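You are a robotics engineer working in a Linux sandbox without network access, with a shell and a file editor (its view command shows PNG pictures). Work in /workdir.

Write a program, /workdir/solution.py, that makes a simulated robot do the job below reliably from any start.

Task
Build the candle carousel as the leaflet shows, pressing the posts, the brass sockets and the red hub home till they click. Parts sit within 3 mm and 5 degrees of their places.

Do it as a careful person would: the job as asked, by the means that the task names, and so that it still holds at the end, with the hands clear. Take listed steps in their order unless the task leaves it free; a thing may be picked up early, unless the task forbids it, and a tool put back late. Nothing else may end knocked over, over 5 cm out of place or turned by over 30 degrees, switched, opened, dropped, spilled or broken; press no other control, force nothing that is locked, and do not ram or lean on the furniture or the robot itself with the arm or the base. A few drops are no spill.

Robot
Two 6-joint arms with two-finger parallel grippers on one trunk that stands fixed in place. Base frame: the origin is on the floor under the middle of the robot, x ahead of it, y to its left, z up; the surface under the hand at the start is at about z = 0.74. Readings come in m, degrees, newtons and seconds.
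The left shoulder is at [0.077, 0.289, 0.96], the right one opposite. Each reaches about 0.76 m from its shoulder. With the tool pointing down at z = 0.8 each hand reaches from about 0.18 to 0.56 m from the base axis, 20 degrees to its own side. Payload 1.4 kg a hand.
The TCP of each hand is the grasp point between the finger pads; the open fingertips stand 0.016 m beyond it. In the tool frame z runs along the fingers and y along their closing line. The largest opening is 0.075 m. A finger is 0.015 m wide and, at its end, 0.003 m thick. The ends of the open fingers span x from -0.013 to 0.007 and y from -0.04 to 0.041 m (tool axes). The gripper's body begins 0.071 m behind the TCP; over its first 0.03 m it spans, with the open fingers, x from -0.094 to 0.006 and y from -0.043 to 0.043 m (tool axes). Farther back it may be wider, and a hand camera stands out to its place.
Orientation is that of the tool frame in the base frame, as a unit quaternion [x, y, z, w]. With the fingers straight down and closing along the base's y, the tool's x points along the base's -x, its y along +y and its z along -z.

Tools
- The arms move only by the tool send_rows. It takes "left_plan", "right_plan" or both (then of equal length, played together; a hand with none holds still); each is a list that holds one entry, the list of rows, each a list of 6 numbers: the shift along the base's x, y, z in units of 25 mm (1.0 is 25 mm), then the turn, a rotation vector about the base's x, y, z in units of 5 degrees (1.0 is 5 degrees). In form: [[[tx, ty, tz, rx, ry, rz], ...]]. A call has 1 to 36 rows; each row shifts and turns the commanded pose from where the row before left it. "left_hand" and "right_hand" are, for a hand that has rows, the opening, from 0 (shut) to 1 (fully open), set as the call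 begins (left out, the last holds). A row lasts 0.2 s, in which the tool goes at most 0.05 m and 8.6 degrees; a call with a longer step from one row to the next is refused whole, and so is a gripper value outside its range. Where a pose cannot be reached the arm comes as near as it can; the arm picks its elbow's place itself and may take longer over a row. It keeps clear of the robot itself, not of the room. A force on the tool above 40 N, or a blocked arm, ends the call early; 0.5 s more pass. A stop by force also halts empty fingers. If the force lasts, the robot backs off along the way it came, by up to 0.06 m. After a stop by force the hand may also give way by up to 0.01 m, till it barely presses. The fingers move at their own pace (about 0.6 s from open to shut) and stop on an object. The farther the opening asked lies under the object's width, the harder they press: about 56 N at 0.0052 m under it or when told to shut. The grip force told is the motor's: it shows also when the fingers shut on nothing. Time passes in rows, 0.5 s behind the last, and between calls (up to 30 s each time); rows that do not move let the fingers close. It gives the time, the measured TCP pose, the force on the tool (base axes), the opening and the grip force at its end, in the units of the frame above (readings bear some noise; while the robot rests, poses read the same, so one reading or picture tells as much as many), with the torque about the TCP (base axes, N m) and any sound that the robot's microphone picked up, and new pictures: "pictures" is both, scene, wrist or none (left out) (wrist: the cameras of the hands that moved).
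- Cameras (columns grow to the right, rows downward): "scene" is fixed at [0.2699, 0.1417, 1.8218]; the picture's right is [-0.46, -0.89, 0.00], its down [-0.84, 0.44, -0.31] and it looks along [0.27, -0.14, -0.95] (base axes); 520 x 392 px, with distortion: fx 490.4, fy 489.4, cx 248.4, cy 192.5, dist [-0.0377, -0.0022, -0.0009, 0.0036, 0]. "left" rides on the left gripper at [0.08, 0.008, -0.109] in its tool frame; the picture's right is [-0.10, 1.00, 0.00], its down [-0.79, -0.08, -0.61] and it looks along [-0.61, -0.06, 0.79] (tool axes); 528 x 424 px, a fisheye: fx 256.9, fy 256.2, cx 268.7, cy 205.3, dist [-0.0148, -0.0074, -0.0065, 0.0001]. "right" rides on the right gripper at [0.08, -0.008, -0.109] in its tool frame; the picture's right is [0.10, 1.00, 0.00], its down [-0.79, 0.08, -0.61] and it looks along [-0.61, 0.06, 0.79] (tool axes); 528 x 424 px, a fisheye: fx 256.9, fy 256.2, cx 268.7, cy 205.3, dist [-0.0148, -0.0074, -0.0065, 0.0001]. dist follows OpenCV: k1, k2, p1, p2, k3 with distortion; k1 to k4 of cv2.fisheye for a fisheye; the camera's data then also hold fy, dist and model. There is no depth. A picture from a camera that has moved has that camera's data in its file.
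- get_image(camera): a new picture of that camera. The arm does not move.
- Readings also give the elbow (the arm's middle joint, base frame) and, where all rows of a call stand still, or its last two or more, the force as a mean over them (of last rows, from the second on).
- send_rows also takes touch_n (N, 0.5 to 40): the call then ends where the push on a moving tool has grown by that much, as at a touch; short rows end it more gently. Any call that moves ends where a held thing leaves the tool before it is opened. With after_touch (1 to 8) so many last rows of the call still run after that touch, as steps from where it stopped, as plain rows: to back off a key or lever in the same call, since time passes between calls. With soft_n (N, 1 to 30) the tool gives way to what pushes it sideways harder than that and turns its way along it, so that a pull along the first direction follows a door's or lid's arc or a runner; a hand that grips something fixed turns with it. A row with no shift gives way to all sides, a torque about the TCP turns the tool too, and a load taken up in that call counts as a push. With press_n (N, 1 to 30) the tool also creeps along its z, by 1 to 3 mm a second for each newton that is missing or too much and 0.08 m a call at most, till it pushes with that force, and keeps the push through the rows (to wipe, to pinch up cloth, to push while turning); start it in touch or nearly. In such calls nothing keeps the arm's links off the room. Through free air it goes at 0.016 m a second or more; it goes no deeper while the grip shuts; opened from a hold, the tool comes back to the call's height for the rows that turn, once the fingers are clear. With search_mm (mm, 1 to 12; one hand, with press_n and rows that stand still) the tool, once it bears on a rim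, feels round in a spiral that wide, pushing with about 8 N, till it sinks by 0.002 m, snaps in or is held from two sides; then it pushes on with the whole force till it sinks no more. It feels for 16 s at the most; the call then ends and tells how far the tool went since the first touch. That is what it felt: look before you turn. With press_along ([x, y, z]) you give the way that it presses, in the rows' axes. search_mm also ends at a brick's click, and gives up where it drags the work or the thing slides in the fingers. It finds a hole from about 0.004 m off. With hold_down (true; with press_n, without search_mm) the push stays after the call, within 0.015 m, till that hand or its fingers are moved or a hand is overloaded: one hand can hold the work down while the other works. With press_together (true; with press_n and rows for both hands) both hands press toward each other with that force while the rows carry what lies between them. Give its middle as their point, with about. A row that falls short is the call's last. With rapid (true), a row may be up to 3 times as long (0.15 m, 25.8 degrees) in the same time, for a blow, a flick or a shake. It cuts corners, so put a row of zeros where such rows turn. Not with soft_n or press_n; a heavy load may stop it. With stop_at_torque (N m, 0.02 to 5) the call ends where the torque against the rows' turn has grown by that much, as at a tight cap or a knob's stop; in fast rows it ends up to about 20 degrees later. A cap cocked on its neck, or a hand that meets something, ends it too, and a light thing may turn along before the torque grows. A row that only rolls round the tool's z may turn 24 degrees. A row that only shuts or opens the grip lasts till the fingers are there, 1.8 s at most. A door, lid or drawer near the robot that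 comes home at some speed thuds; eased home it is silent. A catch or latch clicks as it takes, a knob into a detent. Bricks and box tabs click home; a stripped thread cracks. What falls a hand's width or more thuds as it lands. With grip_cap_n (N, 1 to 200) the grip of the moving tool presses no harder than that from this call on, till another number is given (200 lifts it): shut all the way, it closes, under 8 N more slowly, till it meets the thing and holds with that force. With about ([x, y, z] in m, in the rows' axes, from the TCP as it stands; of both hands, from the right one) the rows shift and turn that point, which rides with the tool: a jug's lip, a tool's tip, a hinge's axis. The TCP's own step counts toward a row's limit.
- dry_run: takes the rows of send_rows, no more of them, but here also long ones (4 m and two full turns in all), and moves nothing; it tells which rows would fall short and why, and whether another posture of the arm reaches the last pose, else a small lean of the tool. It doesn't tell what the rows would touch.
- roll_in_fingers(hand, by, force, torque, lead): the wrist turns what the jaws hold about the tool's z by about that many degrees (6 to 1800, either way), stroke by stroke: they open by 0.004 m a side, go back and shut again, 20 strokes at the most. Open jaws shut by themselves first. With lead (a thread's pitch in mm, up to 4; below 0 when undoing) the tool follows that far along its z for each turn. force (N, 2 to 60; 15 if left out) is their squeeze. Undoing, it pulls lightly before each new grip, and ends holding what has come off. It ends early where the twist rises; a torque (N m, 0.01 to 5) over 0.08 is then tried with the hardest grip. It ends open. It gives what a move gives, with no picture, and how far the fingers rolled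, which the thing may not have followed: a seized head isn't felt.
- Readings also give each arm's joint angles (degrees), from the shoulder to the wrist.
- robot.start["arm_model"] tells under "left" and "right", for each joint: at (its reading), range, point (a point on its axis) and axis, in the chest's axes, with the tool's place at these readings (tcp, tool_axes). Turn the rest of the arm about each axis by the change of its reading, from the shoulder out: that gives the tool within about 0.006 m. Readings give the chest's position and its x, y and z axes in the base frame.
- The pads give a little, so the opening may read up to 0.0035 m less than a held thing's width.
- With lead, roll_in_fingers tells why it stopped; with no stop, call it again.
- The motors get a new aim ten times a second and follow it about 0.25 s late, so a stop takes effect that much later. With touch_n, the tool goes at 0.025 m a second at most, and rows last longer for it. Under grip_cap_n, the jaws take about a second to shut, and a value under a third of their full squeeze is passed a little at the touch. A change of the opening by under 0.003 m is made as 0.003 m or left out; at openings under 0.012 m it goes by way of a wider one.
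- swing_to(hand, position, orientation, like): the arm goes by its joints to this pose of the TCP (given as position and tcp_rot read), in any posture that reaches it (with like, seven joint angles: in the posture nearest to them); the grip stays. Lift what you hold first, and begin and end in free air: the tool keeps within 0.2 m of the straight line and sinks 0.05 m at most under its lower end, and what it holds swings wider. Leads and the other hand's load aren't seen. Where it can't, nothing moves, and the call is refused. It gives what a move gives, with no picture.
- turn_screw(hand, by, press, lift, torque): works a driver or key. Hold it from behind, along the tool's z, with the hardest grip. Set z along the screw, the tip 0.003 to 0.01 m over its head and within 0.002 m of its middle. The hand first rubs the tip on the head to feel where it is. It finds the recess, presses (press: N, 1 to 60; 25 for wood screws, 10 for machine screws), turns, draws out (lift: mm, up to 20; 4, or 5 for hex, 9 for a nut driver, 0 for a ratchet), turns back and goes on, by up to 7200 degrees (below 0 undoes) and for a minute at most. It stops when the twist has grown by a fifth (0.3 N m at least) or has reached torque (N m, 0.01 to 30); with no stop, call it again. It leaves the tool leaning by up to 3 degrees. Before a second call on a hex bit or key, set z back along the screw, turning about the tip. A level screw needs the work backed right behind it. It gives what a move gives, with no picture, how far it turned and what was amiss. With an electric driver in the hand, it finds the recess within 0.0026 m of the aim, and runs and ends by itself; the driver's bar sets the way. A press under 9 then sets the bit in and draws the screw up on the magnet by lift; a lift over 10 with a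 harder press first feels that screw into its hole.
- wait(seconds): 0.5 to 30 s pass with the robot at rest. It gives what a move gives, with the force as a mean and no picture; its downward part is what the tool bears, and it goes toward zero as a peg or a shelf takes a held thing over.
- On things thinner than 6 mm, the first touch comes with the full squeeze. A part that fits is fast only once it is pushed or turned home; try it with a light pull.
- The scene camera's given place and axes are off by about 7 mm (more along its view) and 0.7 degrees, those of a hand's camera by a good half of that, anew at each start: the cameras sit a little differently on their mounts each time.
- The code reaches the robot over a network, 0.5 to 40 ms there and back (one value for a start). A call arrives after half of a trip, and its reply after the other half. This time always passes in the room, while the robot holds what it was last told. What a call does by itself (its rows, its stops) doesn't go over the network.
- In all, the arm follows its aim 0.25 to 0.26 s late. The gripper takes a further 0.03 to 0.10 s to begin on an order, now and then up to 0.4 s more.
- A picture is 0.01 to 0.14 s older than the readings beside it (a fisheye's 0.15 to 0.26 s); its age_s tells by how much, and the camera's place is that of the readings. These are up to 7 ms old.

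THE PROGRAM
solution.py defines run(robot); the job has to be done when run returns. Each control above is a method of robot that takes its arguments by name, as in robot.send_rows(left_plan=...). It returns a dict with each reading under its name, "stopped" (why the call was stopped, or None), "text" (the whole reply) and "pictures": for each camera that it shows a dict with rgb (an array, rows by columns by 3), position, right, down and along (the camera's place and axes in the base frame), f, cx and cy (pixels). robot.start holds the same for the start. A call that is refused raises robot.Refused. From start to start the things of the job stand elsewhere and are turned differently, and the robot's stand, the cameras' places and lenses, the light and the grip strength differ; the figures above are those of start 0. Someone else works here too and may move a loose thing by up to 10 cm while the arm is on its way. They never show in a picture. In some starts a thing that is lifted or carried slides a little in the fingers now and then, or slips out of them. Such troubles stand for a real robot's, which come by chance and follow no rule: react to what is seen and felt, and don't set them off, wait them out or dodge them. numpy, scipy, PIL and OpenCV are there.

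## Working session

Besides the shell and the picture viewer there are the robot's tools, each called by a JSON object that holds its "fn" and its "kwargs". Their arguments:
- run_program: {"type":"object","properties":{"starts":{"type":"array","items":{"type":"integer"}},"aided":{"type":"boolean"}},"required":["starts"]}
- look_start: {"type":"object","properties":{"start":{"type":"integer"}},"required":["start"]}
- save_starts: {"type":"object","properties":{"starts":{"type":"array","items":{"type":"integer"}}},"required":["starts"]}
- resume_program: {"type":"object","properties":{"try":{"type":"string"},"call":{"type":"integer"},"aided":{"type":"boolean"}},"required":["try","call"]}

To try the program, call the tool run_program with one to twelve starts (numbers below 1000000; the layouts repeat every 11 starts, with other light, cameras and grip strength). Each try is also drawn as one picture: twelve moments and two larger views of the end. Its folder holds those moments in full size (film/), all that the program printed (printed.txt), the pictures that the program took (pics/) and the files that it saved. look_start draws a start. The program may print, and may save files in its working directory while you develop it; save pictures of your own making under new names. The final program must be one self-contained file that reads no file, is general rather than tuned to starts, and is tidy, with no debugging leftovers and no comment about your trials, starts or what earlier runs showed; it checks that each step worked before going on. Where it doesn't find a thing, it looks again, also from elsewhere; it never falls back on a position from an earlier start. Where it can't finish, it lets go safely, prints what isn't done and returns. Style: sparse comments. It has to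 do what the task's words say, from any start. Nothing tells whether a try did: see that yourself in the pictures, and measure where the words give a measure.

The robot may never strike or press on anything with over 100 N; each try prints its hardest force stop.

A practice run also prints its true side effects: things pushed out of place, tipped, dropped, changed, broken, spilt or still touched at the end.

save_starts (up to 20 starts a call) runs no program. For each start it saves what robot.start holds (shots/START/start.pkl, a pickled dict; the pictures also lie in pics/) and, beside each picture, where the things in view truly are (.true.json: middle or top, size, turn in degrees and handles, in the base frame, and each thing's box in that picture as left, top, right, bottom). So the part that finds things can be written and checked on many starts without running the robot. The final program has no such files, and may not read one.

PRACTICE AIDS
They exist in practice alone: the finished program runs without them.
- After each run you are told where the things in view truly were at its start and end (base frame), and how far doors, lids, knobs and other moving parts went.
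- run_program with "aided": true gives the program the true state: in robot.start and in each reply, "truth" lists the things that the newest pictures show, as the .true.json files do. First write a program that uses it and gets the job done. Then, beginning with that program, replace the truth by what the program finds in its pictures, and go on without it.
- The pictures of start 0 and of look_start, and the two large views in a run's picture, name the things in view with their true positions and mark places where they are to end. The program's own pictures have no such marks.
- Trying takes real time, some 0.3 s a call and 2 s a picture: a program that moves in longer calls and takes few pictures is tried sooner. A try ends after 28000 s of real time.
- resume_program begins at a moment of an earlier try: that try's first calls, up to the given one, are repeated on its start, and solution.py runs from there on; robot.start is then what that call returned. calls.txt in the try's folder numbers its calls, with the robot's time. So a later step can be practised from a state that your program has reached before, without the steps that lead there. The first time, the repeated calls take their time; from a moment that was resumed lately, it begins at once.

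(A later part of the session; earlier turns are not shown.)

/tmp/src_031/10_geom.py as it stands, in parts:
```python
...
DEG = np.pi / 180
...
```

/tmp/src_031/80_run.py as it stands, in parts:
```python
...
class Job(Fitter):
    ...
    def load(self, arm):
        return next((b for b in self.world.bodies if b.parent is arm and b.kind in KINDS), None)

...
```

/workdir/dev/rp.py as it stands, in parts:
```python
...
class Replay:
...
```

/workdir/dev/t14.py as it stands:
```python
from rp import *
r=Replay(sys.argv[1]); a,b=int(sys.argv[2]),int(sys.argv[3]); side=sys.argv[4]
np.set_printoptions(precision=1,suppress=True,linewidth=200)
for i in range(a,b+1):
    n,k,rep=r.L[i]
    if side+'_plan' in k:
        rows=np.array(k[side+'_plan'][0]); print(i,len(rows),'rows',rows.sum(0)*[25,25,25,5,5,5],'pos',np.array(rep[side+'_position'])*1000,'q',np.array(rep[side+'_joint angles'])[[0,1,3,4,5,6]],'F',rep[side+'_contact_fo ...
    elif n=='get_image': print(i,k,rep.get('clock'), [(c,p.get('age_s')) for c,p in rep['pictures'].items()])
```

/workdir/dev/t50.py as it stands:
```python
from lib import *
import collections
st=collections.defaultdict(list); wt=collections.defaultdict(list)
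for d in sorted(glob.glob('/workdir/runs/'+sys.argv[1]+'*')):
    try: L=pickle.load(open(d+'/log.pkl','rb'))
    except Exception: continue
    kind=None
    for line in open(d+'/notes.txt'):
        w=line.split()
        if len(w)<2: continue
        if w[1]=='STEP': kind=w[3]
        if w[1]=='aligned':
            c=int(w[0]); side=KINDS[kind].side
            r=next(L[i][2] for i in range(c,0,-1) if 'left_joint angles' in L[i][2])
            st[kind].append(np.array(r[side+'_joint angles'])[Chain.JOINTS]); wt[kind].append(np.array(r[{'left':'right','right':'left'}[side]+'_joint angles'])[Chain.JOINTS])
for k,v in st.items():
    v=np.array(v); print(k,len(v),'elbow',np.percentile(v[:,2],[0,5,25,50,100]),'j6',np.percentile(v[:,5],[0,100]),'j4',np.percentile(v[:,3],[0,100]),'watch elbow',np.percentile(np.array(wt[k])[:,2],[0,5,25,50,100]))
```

View /workdir/view/a.png

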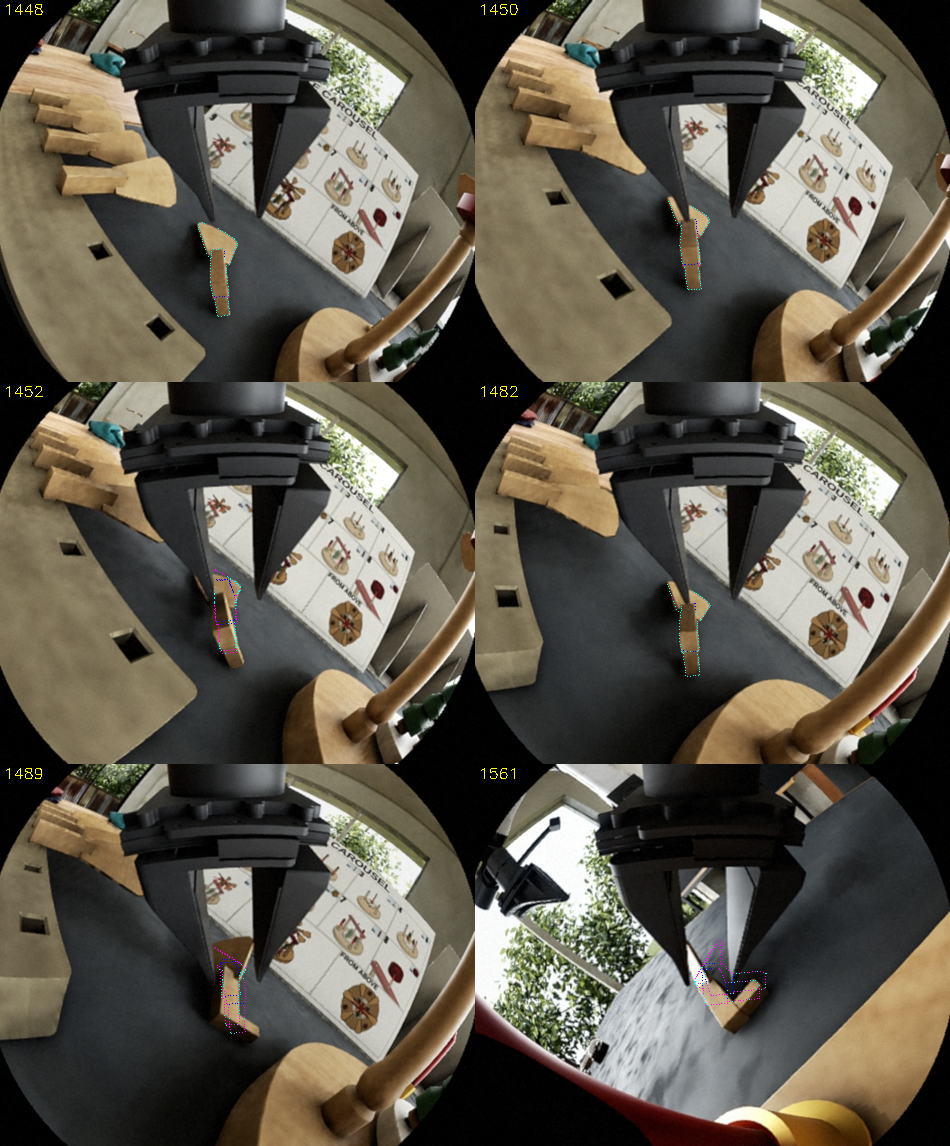

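```bash
cd /workdir/dev; export OMP_NUM_THREADS=1; awk '$1>=1336 && $1<=1625' ../runs/032_start74/notes.txt | grep -v "REPLY\|route\|guess\|outlook\|withdraw\|hover" | cut -c1-150 | grep -v "fit .* \(tray\)" | awk '!($2=="fit" && $1==last){print} {if($2=="fit")last=$1}' | sed -n '1,14p;48,110p'
```

```text
1336   fit scene base:0.86/49 turn:0.60/38 hub:0.79/78 bar:0.76/59 post:0.84/7 post:0.67/7 cand:0.92/3 cand:0.92/7 tree:0.15/2 tree:0.82/6 tree:0.82/1
1336 discovered False 0 table [647.2 424.6 774.0] [0.48 0.20 -0.85]
1336 TROUBLE the vane cannot be found _fp fit_part seek
1336 FAILED [15] the vane cannot be found
1336 STEP 16 vane cpu 1308 wall 3560
1336 present [-119.9 -179.9 120.1 60.1 0.1]
1336 plan vane 3 12.8 12.3
1340   fit left rack:0.85/99 vane:0.37/59 vane:0.82/65 vane:0.81/65 vane:0.63/64 s1.6
1342   fit left rack:0.85/91 vane:0.49/53 vane:0.84/69 vane:0.79/68 vane:0.58/66 s1.6
1344   fit left rack:0.82/88 vane:0.37/46 vane:0.84/65 vane:0.66/68 vane:0.32/58 s2.5
1349 grip miss [-0.54 0.53 -0.32 -0.00 0.26 -0.02]
1351 width 0.012
1354   fit left rack:0.85/89 vane:0.51/47 vane:0.84/58 vane:0.67/63 vane:0.30/55 s3.4
1359 grip miss [-0.5 -0.0 -1.9 -0.4 0.0 -0.4]
1428   fit right base:0.89/104 turn:0.65/181 hub:0.79/110 bar:0.81/89 post:0.72/48 post:0.77/25 cand:0.90/7 cand:0.90/25 cand:0.89/23 tree:0.43/20 tre
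1429 present [-119.9 -179.9 120.1 60.1 0.1]
1429 plan vane 3 13 12.3
1433   fit left rack:0.87/95 vane:0.70/62 vane:0.83/66 vane:0.82/65 vane:0.62/64 s2.5
1435   fit left rack:0.85/92 vane:0.59/57 vane:0.84/65 vane:0.79/68 vane:0.48/66 s1.8
1439   fit left rack:0.87/95 vane:0.74/48 vane:0.83/57 vane:0.70/64 vane:0.43/62 s3.7
1446 grip miss [-4.0 0.0 -5.0 0.5 1.3 -0.2]
1448 width 0.0087
1451   fit left rack:0.86/89 vane:0.83/64 vane:0.63/63 vane:0.33/55 s2.6
1451 drawn 3 6.32 [7.1 -2.2 -5.0 -0.4 -1.9 -0.1]
1455   fit left rack:0.83/88 vane:0.82/60 vane:0.61/57 vane:0.35/54 s3.6
1455 drawn 4.5 7.4 [8.5 -2.3 -4.7 -0.5 -2.0 -0.0]
1459   fit left rack:0.72/94 vane:0.78/60 vane:0.64/61 vane:0.44/54 s3.8
1459 drawn 2 6.47 [8.0 -2.7 -5.1 -0.7 -1.9 -0.1]
1463   fit left rack:0.77/91 vane:0.81/58 vane:0.63/61 vane:0.44/53 s3.9
1463 drawn 3.5 6.99 [8.6 -2.2 -5.0 -0.6 -2.2 0.1]
1467   fit left rack:0.85/87 vane:0.84/58 vane:0.64/57 vane:0.39/51 s3.8
1467 drawn 5.5 7.82 [8.6 -3.3 -4.9 -0.7 -2.2 -0.0]
1471 TROUBLE the vane sticks in the rack fetch take draw_vane
1474   fit scene base:0.85/49 turn:0.61/37 hub:0.78/78 bar:0.76/59 post:0.84/7 post:0.66/7 cand:0.92/3 cand:0.75/7 tree:0.15/2 tree:0.82/6 tree:0.80/1
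1475   fit left base:0.71/35 turn:0.76/89 hub:0.89/10 bar:0.90/34 post:0.68/63 cand:0.81/16 cand:0.82/33 tree:0.12/13 tree:0.81/18 tree:0.70/26 sock:0
1476   fit right base:0.88/104 turn:0.66/176 hub:0.82/113 bar:0.83/89 post:0.72/46 post:0.76/26 cand:0.89/7 cand:0.91/24 cand:0.92/22 tree:0.48/21 tre
1477 present [-120.0 -180.0 120.0 60.0 0.0]
1477 plan vane 2 12 10.4
1481   fit left rack:0.84/101 vane:0.66/58 vane:0.83/66 vane:0.80/65 vane:0.60/63 s4.2
1483   fit left rack:0.86/96 vane:0.74/53 vane:0.83/71 vane:0.79/70 vane:0.48/65 s2.9
1485   fit left rack:0.85/92 vane:0.74/47 vane:0.84/55 vane:0.70/67 vane:0.37/61 s1.6
1490 grip miss [-0.82 -0.05 0.00 0.11 0.28 -0.19]
1492 width 0.0091
1495   fit left rack:0.85/91 vane:0.84/65 vane:0.74/65 vane:0.41/62 s0.5
1495 drawn 3 1.16 [-0.3 -0.2 -12.3 0.2 0.3 0.0]
1497   fit left vane:0.81/50 s1.6
1497 in hand [0.9 0.1 1.6 0.7 0.3 0.1] 0.809
1497 present [-120.0 -180.0 120.0 60.0 0.0]
1497 aim [10.3] -0.538
1502   fit left base:0.66/17 turn:0.85/26 hub:0.82/274 bar:0.82/76 post:0.83/33 cand:0.91/8 cand:0.89/20 tree:0.76/2 tree:0.85/29 sock:0.12/3 sock:0.6
1502 shifted base 0.595 0.825
1504   fit left base:0.09/19 turn:0.56/7 hub:0.12/304 bar:0.10/55 post:0.59/28 cand:0.56/23 cand:0.69/20 tree:0.59/12 sock:0.09/25 sock:0.89/8 vane:0.
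1504 shifted base 0.226 0.463
1504 shifted base 0.463 0.655
1506   fit left base:0.87/21 turn:0.86/35 hub:0.80/269 bar:0.89/69 post:0.77/35 cand:0.82/23 cand:0.87/23 tree:0.41/1 tree:0.84/31 sock:0.36/7 sock:0.
1507   fit right base:0.91/17 turn:0.83/26 hub:0.76/115 bar:0.72/80 post:0.86/37 post:0.87/5 cand:0.89/13 cand:0.91/20 tree:0.89/15 tree:0.92/11 sock:
1515   fit left base:0.87/20 turn:0.86/21 hub:0.82/288 bar:0.87/60 post:0.80/31 cand:0.84/24 cand:0.88/23 tree:0.85/24 sock:0.62/13 sock:0.68/13 vane:
1518   fit left base:0.79/18 turn:0.87/45 hub:0.78/267 bar:0.79/83 post:0.92/6 post:0.80/38 cand:0.88/21 cand:0.87/25 tree:0.66/5 tree:0.86/34 sock:0.
1519   fit right base:0.91/17 turn:0.82/27 hub:0.80/107 bar:0.71/78 post:0.85/36 post:0.86/5 cand:0.84/14 cand:0.91/20 tree:0.90/15 tree:0.92/12 sock:
1527   fit left base:0.81/18 turn:0.88/41 hub:0.78/274 bar:0.89/70 post:0.92/2 post:0.81/38 cand:0.91/20 cand:0.88/24 tree:0.64/3 tree:0.84/30 sock:0.
1529 aligned [-0.03 -0.08 0.70 0.10 -0.32 -0.08] -2.55
1530 dip [1.9 -2.1 8.4 -0.6 -1.2 -0.1]
1531 down [0.7 -1.4 -1.6 0.2 0.0 -0.2]
1532 seated [0.32 0.06 0.55 0.38 -0.08 -0.07] [1.13 0.07 1.33 0.16 -0.56 -0.06]
1536   fit left base:0.86/21 turn:0.85/28 hub:0.80/256 bar:0.86/63 post:0.77/33 cand:0.82/23 cand:0.89/23 tree:0.84/25 sock:0.44/11 sock:0.74/22 vane:
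1537   fit right base:0.91/18 turn:0.84/27 hub:0.74/94 bar:0.72/79 post:0.86/36 post:0.65/7 cand:0.83/13 cand:0.91/20 tree:0.89/15 tree:0.92/10 sock:0
1537 placed vane [-0.57 0.20 -0.31 0.04 1.01 -0.41] 0.735 [481.9 -35.0 944.7]
1537 STEP 17 vane cpu 1377 wall 3906
1537 present [-120.4 179.6 119.6 59.6]
1537 spin 59.6 82.5 22.9 3.16
1544   fit left base:0.11/10 turn:0.02/5 hub:0.05/229 bar:0.07/58 post:0.10/36 cand:0.02/18 cand:0.01/13 tree:0.03/11 sock:0.02/2 vane:0.10/90 vane:0.
1544 TROUBLE the base is not where it was present spin look
1547   fit scene rack:0.91/62 vane:0.89/30 vane:0.88/30 vane:0.86/30 s0.2
1551   fit right rack:0.87/28 vane:0.79/23 vane:0.58/9 vane:0.57/6 s2.1
1551 find base 0.453 [0.45 -0.04 0.74] 0.768 [0.907 0.704 0.706 0.794 0.79 0.711 0.914 0.914 0.782 0.78 0.765 0.575 0.643 0.511 0.818 0.762]
1551 present [-120.5 179.5 119.5 59.5]
1551 spin 59.5 82.4 22.9 3.07
```

```bash
cd /workdir/dev; export OMP_NUM_THREADS=1; cat > t57.py <<'E'
# calibration over time: t57.py RUN side from to
from rp import *
r=Replay(sys.argv[1]); J=r.job; a=J.arms[sys.argv[2]]; last=None
for st in r.S:
    if int(sys.argv[3])<=st[0]<=int(sys.argv[4]) and st[4] is not None:
        x=st[3]; v=np.r_[x[a.offsets]/DEG,x[a.slack]*1000,x[a.camera.k]*U]
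        if last is None or np.abs(v-last).max()>float(sys.argv[5]): print(st[0],'off',v[:6],'slack',v[6:9].round(1),'cam',v[9:].round(1),'q',(st[6][sys.argv[2]=='right'][0]/DEG).round(0)); last=v
E
python3 t57.py 032_start74 left 1100 1800 0.35; python3 t14.py 032_start74 1498 1504 left | cut -c1-200;  python3 t14.py 032_start74 1538 1544 left | cut -c1-200; python3 t14.py 032_start74 1590 1596 left | cut -c1-200
```

```text
1100 off [-0.14  0.05  0.44  5.34 -0.77  1.44] slack [-0.8  1.   0.4] cam [ 2.7 -5.4 -5.  -0.1  0.1 -0.3] q [ 1. 45. 79. 21. 91. -1.]
1116 off [-0.16  0.1   0.54  5.24 -0.77  1.34] slack [-1.   0.6  0.8] cam [ 2.6 -5.8 -5.2 -0.1  0.1 -0.4] q [ 1. 52. 75. 19. 91. -1.]
1127 off [-0.15  0.2   0.43  5.22 -0.73  1.47] slack [-1.   1.   1.3] cam [ 2.6 -6.3 -5.1 -0.1  0.  -0.3] q [ -7.  48.  79.  35.  46. -74.]
1159 off [-0.14  0.18  0.45  5.22 -0.69  1.54] slack [-1.   1.   1.8] cam [ 2.7 -6.5 -5.1 -0.1 -0.  -0.2] q [41. 36. 56. 54. 92.  1.]
1205 off [-0.16  0.21  0.33  5.28 -0.74  1.77] slack [-1.1  0.8  1.7] cam [ 3.  -6.4 -5.  -0.  -0.2 -0.1] q [ 42.  42.  43.  55. 103.  17.]
1278 off [-0.18  0.27  0.34  5.22 -0.73  2.02] slack [-0.9  0.8  1.3] cam [ 3.4 -6.1 -4.9 -0.2 -0.3  0.2] q [21. 20. 85. 74. 88. 21.]
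1293 off [-0.17  0.27  0.36  5.21 -0.74  2.06] slack [-0.4  0.8  1.4] cam [ 3.4 -6.1 -4.9 -0.2 -0.3  0.2] q [17. 58. 45. 70. 91. 39.]
1300 off [-0.13  0.33  0.26  5.32 -0.68  1.9 ] slack [-0.6  1.1  1.8] cam [ 3.2 -6.4 -4.6 -0.2 -0.2  0.1] q [ 34.  29.  72.  71.  89. -14.]
1311 off [-0.14  0.41  0.22  5.37 -0.69  1.75] slack [-1.   1.1  1.6] cam [ 3.1 -6.2 -4.7 -0.2 -0.1 -0. ] q [ 16.  43.  83.  21.  49. -54.]
1316 off [-0.13  0.54  0.11  5.38 -0.68  1.9 ] slack [-0.8  1.3  2. ] cam [ 3.2 -6.6 -4.6 -0.3 -0.2  0.1] q [-24. -14. 119.  73.  88.  35.]
1342 off [-0.15  0.51  0.12  5.45 -0.67  1.83] slack [-1.1  1.4  2.2] cam [ 3.1 -6.8 -4.6 -0.3 -0.2  0. ] q [ 16.   1. 152.  -9. 105.  20.]
1681 off [-0.08  0.36  0.05  5.59 -0.77  1.97] slack [-0.9  1.3  2.6] cam [ 3.  -7.1 -4.4 -0.3 -0.2  0.1] q [39. 20. 93.  6. 84. -6.]
1499 5 rows [ 0.   0.3 20.3  0.1  0.1  0. ] pos [344.3 251.3 846.2] q [ 14.5  -9.  152.2  -1.1 103.3  19.2] F [1.2, -0.6, -4.1] t 3151.5 
1500 31 rows [  85.5 -287.   243.8    1.5    0.8  -58.3] pos [ 440.2  -35.2 1107.3] q [40.7 36.8 31.5 71.1 86.1 -6.2] F [2.2, -1.2, 3.2] t 3159.0 
1501 5 rows [ 37.8 -48.6 -89.9   1.1   0.7   3.1] pos [ 469.9  -82.7 1016.8] q [42.6 47.3 34.4 60.4 87.2 -4.4] F [-5.7, 6.2, -3.3] t 3160.6 
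1502 {'camera': 'left'} None [('left', 0.225)]
1503 4 rows [28.6 14.5 -9.4 -1.  -0.6 -2. ] pos [ 501.8  -71.6 1009.5] q [39.3 50.3 31.6 58.3 85.6 -6.9] F [-7.5, 4.6, -4.1] t 3163.6 
1504 {'camera': 'left'} None [('left', 0.219)]
1539 5 rows [-6.2  5.5 18.8  0.1  0.2 -0. ] pos [ 483.5  -62.2 1033.1] q [39.9 46.5 32.5 62.2 86.1 -6.6] F [-7.6, 5.7, -3.5] t 3220.8 
1540 1 rows [ 0.9 -1.4 19.  -2.  -2.2 -0. ] pos [ 480.6  -60.1 1017.7] q [39.9 48.  32.1 63.8 86.2 -6.6] F [7.9, -6.4, 3.3] t 3221.6 
1541 1 rows [0. 0. 0. 0. 0. 0.] pos [ 480.5  -60.2 1016.6] q [39.9 47.9 32.6 63.4 86.2 -6.6] F [6.3, -5.7, 1.7] t 3222.3 
1542 6 rows [ -4.8   3.7 -22.6   3.5   4.1   0. ] pos [ 477.2  -58.  1018.8] q [40.  51.  25.6 68.8 86.  -6.6] F [-4.9, 3.9, -2.1] t 3224.5 
1543 10 rows [  9.4   5.   34.9  -9.6 -12.1   2.8] pos [ 483.1  -57.4 1032.8] q [39.7 32.6 60.2 40.8 86.8 -5.9] F [6.8, -6.1, 2.7] t 3227.2 
1544 {'camera': 'left'} None [('left', 0.221)]
1590 33 rows [  80.2 -350.8  273.2   -1.1   -3.9  -59.3] pos [ 425.   -44.7 1138.8] q [42.9 35.1 28.1 71.9 87.2 -5.5] F [-4.8, 4.9, -5.5] t 3321.8 
1591 6 rows [  55.8  -38.6 -106.3    3.5    2.4    1.4] pos [ 469.3  -82.3 1029.9] q [42.7 48.6 29.1 63.8 87.1 -5.7] F [-4.4, 2.9, -2.1] t 3323.5 
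1592 {'camera': 'left'} None [('left', 0.22)]
1593 5 rows [ 14.9  20.5 -21.9   2.    3.   -0.5] pos [ 493.8  -69.8 1015.2] q [39.9 52.  26.2 63.6 86.  -8.5] F [-15.0, 12.1, -6.1] t 3327.1 
1594 {'camera': 'left'} None [('left', 0.23)]
1595 1 rows [ 2.2 -3.1 16.3 -1.5 -2.6  0.9] pos [487.9 -65.9 989.7] q [40.  53.7 27.3 65.2 86.  -8.5] F [6.3, -4.3, 3.3] t 3332.6 stopped in row 1 (left hand): the force on the tool passed its limit a
1596 1 rows [ 0.7 -0.6  4.9 -0.5 -0.6 -0. ] pos [488.7 -66.2 990.9] q [40.  53.6 27.4 64.9 86.  -8.5] F [6.9, -5.3, 1.0] t 3333.3 
```

```bash
cd /workdir/dev; export OMP_NUM_THREADS=1; cat t14.py; python3 t14.py 032_start74 1520 1543 left | cut -c1-150 | grep rows; python3 - <<'E'
from rp import *
L=load('032_start74')
for i in range(1400,1760):
    if 'text' in L[i][2]: print(i,L[i][2]['text'][:260].replace('\n',' / '))
E
python3 t50.py 031 | tail -12
```

```text
from rp import *
r=Replay(sys.argv[1]); a,b=int(sys.argv[2]),int(sys.argv[3]); side=sys.argv[4]
np.set_printoptions(precision=1,suppress=True,linewidth=200)
for i in range(a,b+1):
    n,k,rep=r.L[i]
    if side+'_plan' in k:
        rows=np.array(k[side+'_plan'][0]); print(i,len(rows),'rows',rows.sum(0)*[25,25,25,5,5,5],'pos',np.array(rep[side+'_position'])*1000,'q',np.array(rep[side+'_joint angles'])[[0,1,3,4,5,6]],'F',rep[side+'_contact_force'],'t',rep['clock'], rep.get('stopped') or '')
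    elif n=='get_image': print(i,k,rep.get('clock'), [(c,p.get('age_s')) for c,p in rep['pictures'].items()])
1520 3 rows [ -0.    1.9 -16.1   0.9   2.5  -0.2] pos [ 491.4  -67.7 1004.3] q [39.9 45.3 41.8 53.9 86.4 -6.6] F [0.0, 0.3, -1.1] t 3186.1 
1521 3 rows [ 0.4 -0.2  2.2 -0.5 -0.2 -0.1] pos [ 488.9  -65.7 1002.7] q [39.8 45.4 41.5 54.9 86.  -6.6] F [5.0, -5.1, 4.1] t 3187.3 
1522 3 rows [ 0.9  1.1  0.1  0.1 -0.   0.2] pos [ 491.9  -66.6 1002.7] q [39.8 45.4 41.9 53.9 86.5 -6.6] F [2.6, -2.0, 1.9] t 3188.5 
1523 3 rows [ 0.  -1.  -1.1 -0.2  0.  -0.1] pos [ 490.7  -67.4 1002.6] q [39.7 45.2 42.3 53.7 85.7 -6.6] F [-4.1, 2.3, -3.9] t 3189.6 
1524 3 rows [ 0.7  1.  -0.1  0.  -0.1  0.2] pos [490.7 -66.1 998.7] q [39.8 45.3 42.6 53.8 86.3 -6.6] F [-1.0, -0.1, -1.1] t 3190.8 
1525 3 rows [-0.3 -0.4 -3.4  0.3  0.2 -0. ] pos [492.1 -67.6 999.7] q [39.8 45.5 42.3 53.4 86.3 -6.6] F [4.3, -3.4, 2.1] t 3191.9 
1526 3 rows [-0.2 -0.2 -0.1  0.1  0.1 -0. ] pos [489.8 -65.9 998. ] q [39.8 45.4 42.6 54.  86.2 -6.6] F [-0.4, 0.4, -0.6] t 3193.1 
1528 3 rows [-0.5  0.9 -0.7  0.2  0.1  0.1] pos [492.1 -66.  998.6] q [39.8 45.4 42.6 53.5 86.7 -6.6] F [2.7, -3.0, 0.3] t 3195.4 
1529 3 rows [-0.4 -0.3 -0.3 -0.   0.1 -0.1] pos [490.1 -66.7 999.8] q [39.8 45.4 42.3 53.9 86.2 -6.6] F [-1.2, 1.2, -1.6] t 3196.5 
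1530 6 rows [  0.8  -1.3 -28.2   1.9   2.4  -0.1] pos [488.9 -66.6 987.7] q [39.9 46.2 43.1 53.8 86.2 -6.6] F [-0.2, -0.5, 1.2] t 3198.3 
1531 13 rows [-1.  -1.9 23.6 -2.4 -4.9  0.3] pos [489.5 -67.8 981.7] q [40.1 43.5 49.9 48.  86.7 -6.6] F [8.4, -6.5, 2.7] t 3201.5 
1532 18 rows [ -0.5   1.5 -17.5   0.5   2.9   0.8] pos [489.8 -69.3 979.6] q [40.  43.7 50.  47.7 86.2 -6.6] F [-4.0, 3.2, -1.8] t 3205.6 
1533 1 rows [ 0.1 -1.3  3.7 -0.7 -0.2 -0.3] pos [489.9 -69.2 980. ] q [40.  43.7 50.  47.7 86.2 -6.6] F [-3.5, 2.5, -2.8] t 3206.4 
1534 1 rows [0. 0. 0. 0. 0. 0.] pos [489.5 -69.  978.9] q [40.  43.8 49.9 47.9 86.2 -6.6] F [3.1, -3.4, 1.4] t 3207.4 
1535 11 rows [-1.3  3.1 15.4  1.8  2.   0.2] pos [ 488.1  -66.9 1010.9] q [40.  46.7 37.3 57.8 86.1 -6.6] F [-6.7, 7.3, -3.6] t 3210.1 
1539 5 rows [-6.2  5.5 18.8  0.1  0.2 -0. ] pos [ 483.5  -62.2 1033.1] q [39.9 46.5 32.5 62.2 86.1 -6.6] F [-7.6, 5.7, -3.5] t 3220.8 
1540 1 rows [ 0.9 -1.4 19.  -2.  -2.2 -0. ] pos [ 480.6  -60.1 1017.7] q [39.9 48.  32.1 63.8 86.2 -6.6] F [7.9, -6.4, 3.3] t 3221.6 
1541 1 rows [0. 0. 0. 0. 0. 0.] pos [ 480.5  -60.2 1016.6] q [39.9 47.9 32.6 63.4 86.2 -6.6] F [6.3, -5.7, 1.7] t 3222.3 
1542 6 rows [ -4.8   3.7 -22.6   3.5   4.1   0. ] pos [ 477.2  -58.  1018.8] q [40.  51.  25.6 68.8 86.  -6.6] F [-4.9, 3.9, -2.1] t 3224.5 
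1543 10 rows [  9.4   5.   34.9  -9.6 -12.1   2.8] pos [ 483.1  -57.4 1032.8] q [39.7 32.6 60.2 40.8 86.8 -5.9] F [6.8, -6.1, 2.7] t 3227.2 
1423 clock: 3019.2 / left_position: [0.3588, 0.2453, 0.7985] / left_tcp_rot: [-0.074, 0.935, 0.011, 0.347] / left_contact_force: [0.2, -0.4, 13.3] / left_moment: [-0.12, 0.12, -0.09] / left_width: 0.026 / left_grasp_force: 0.0 / left_joint angles: [15.2, 6.2, 0.0, 154.5, -19.4, 
1595 clock: 3332.6 / left_position: [0.4879, -0.0659, 0.9897] / left_tcp_rot: [0.402, 0.867, -0.111, 0.271] / left_contact_force: [6.3, -4.3, 3.3] / left_moment: [0.12, 0.12, 0.01] / left_width: 0.0089 / left_grasp_force: 59.4 / left_joint angles: [40.0, 53.7, 0.0, 27.3, 65.2, 8
1614 clock: 3378.1 / left_position: [0.4674, -0.0809, 0.9959] / left_tcp_rot: [0.398, 0.871, -0.114, 0.264] / left_contact_force: [-1.4, 0.7, 1.3] / left_moment: [0.2, 0.15, -0.01] / left_width: 0.0089 / left_grasp_force: 59.0 / left_joint angles: [42.6, 53.8, 0.0, 25.4, 67.6, 8
1710 clock: 3565.6 / left_position: [0.4839, -0.0751, 1.0025] / left_tcp_rot: [0.413, 0.856, -0.134, 0.282] / left_contact_force: [2.8, -2.8, 2.7] / left_moment: [0.15, 0.12, 0.0] / left_width: 0.0089 / left_grasp_force: 58.6 / left_joint angles: [40.4, 52.6, 0.0, 27.4, 64.2, 83
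1740 clock: 3622.1 / left_position: [0.4607, -0.0733, 0.9931] / left_tcp_rot: [0.41, 0.872, -0.109, 0.245] / left_contact_force: [4.7, -4.2, 4.4] / left_moment: [0.14, 0.14, -0.01] / left_width: 0.0089 / left_grasp_force: 58.7 / left_joint angles: [42.5, 53.5, 0.0, 25.8, 69.8, 8
post 18 elbow [ 80.3   80.81  94.38 103.65 114.  ] j6 [-2.5  4.5] j4 [-22.3  25.7] watch elbow [107.2  108.22 114.45 125.7  152.9 ]
turntable 9 elbow [ 73.    74.16  81.4   87.4  105.4 ] j6 [-3.5  3. ] j4 [-0.7 31.4] watch elbow [ 61.6   62.72 105.   119.2  138.8 ]
tree 30 elbow [ 86.7   93.47 105.62 117.2  139.5 ] j6 [ 9.2 61.7] j4 [-44.5  22.9] watch elbow [ 99.6  106.12 118.25 128.2  147.4 ]
bar 18 elbow [44.7  46.4  54.23 59.8  69.  ] j6 [-67.  -55.2] j4 [61.5 78.3] watch elbow [ 87.3   87.55  88.72  91.5  105.  ]
socket 34 elbow [ 59.8   60.46  69.25 112.05 143.9 ] j6 [-61.8  71.7] j4 [-41.4  42.2] watch elbow [ 36.4   36.63  64.33 116.75 148.  ]
candle 28 elbow [ 57.    59.77  68.25 119.8  140.  ] j6 [-56.8  12.4] j4 [-25.9  46.3] watch elbow [ 58.3   78.89 105.62 127.15 156.4 ]
hub 9 elbow [54.5 55.3 61.6 63.7 69.8] j6 [-4.4  2.3] j4 [43.6 56.1] watch elbow [30.4  30.96 44.7  50.4  71.1 ]
vane 55 elbow [ 30.5   49.82  53.5   55.8  141.6 ] j6 [-29.3  12.8] j4 [11.4 66. ] watch elbow [ 51.9   62.53  83.5  104.6  133.3 ]
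```

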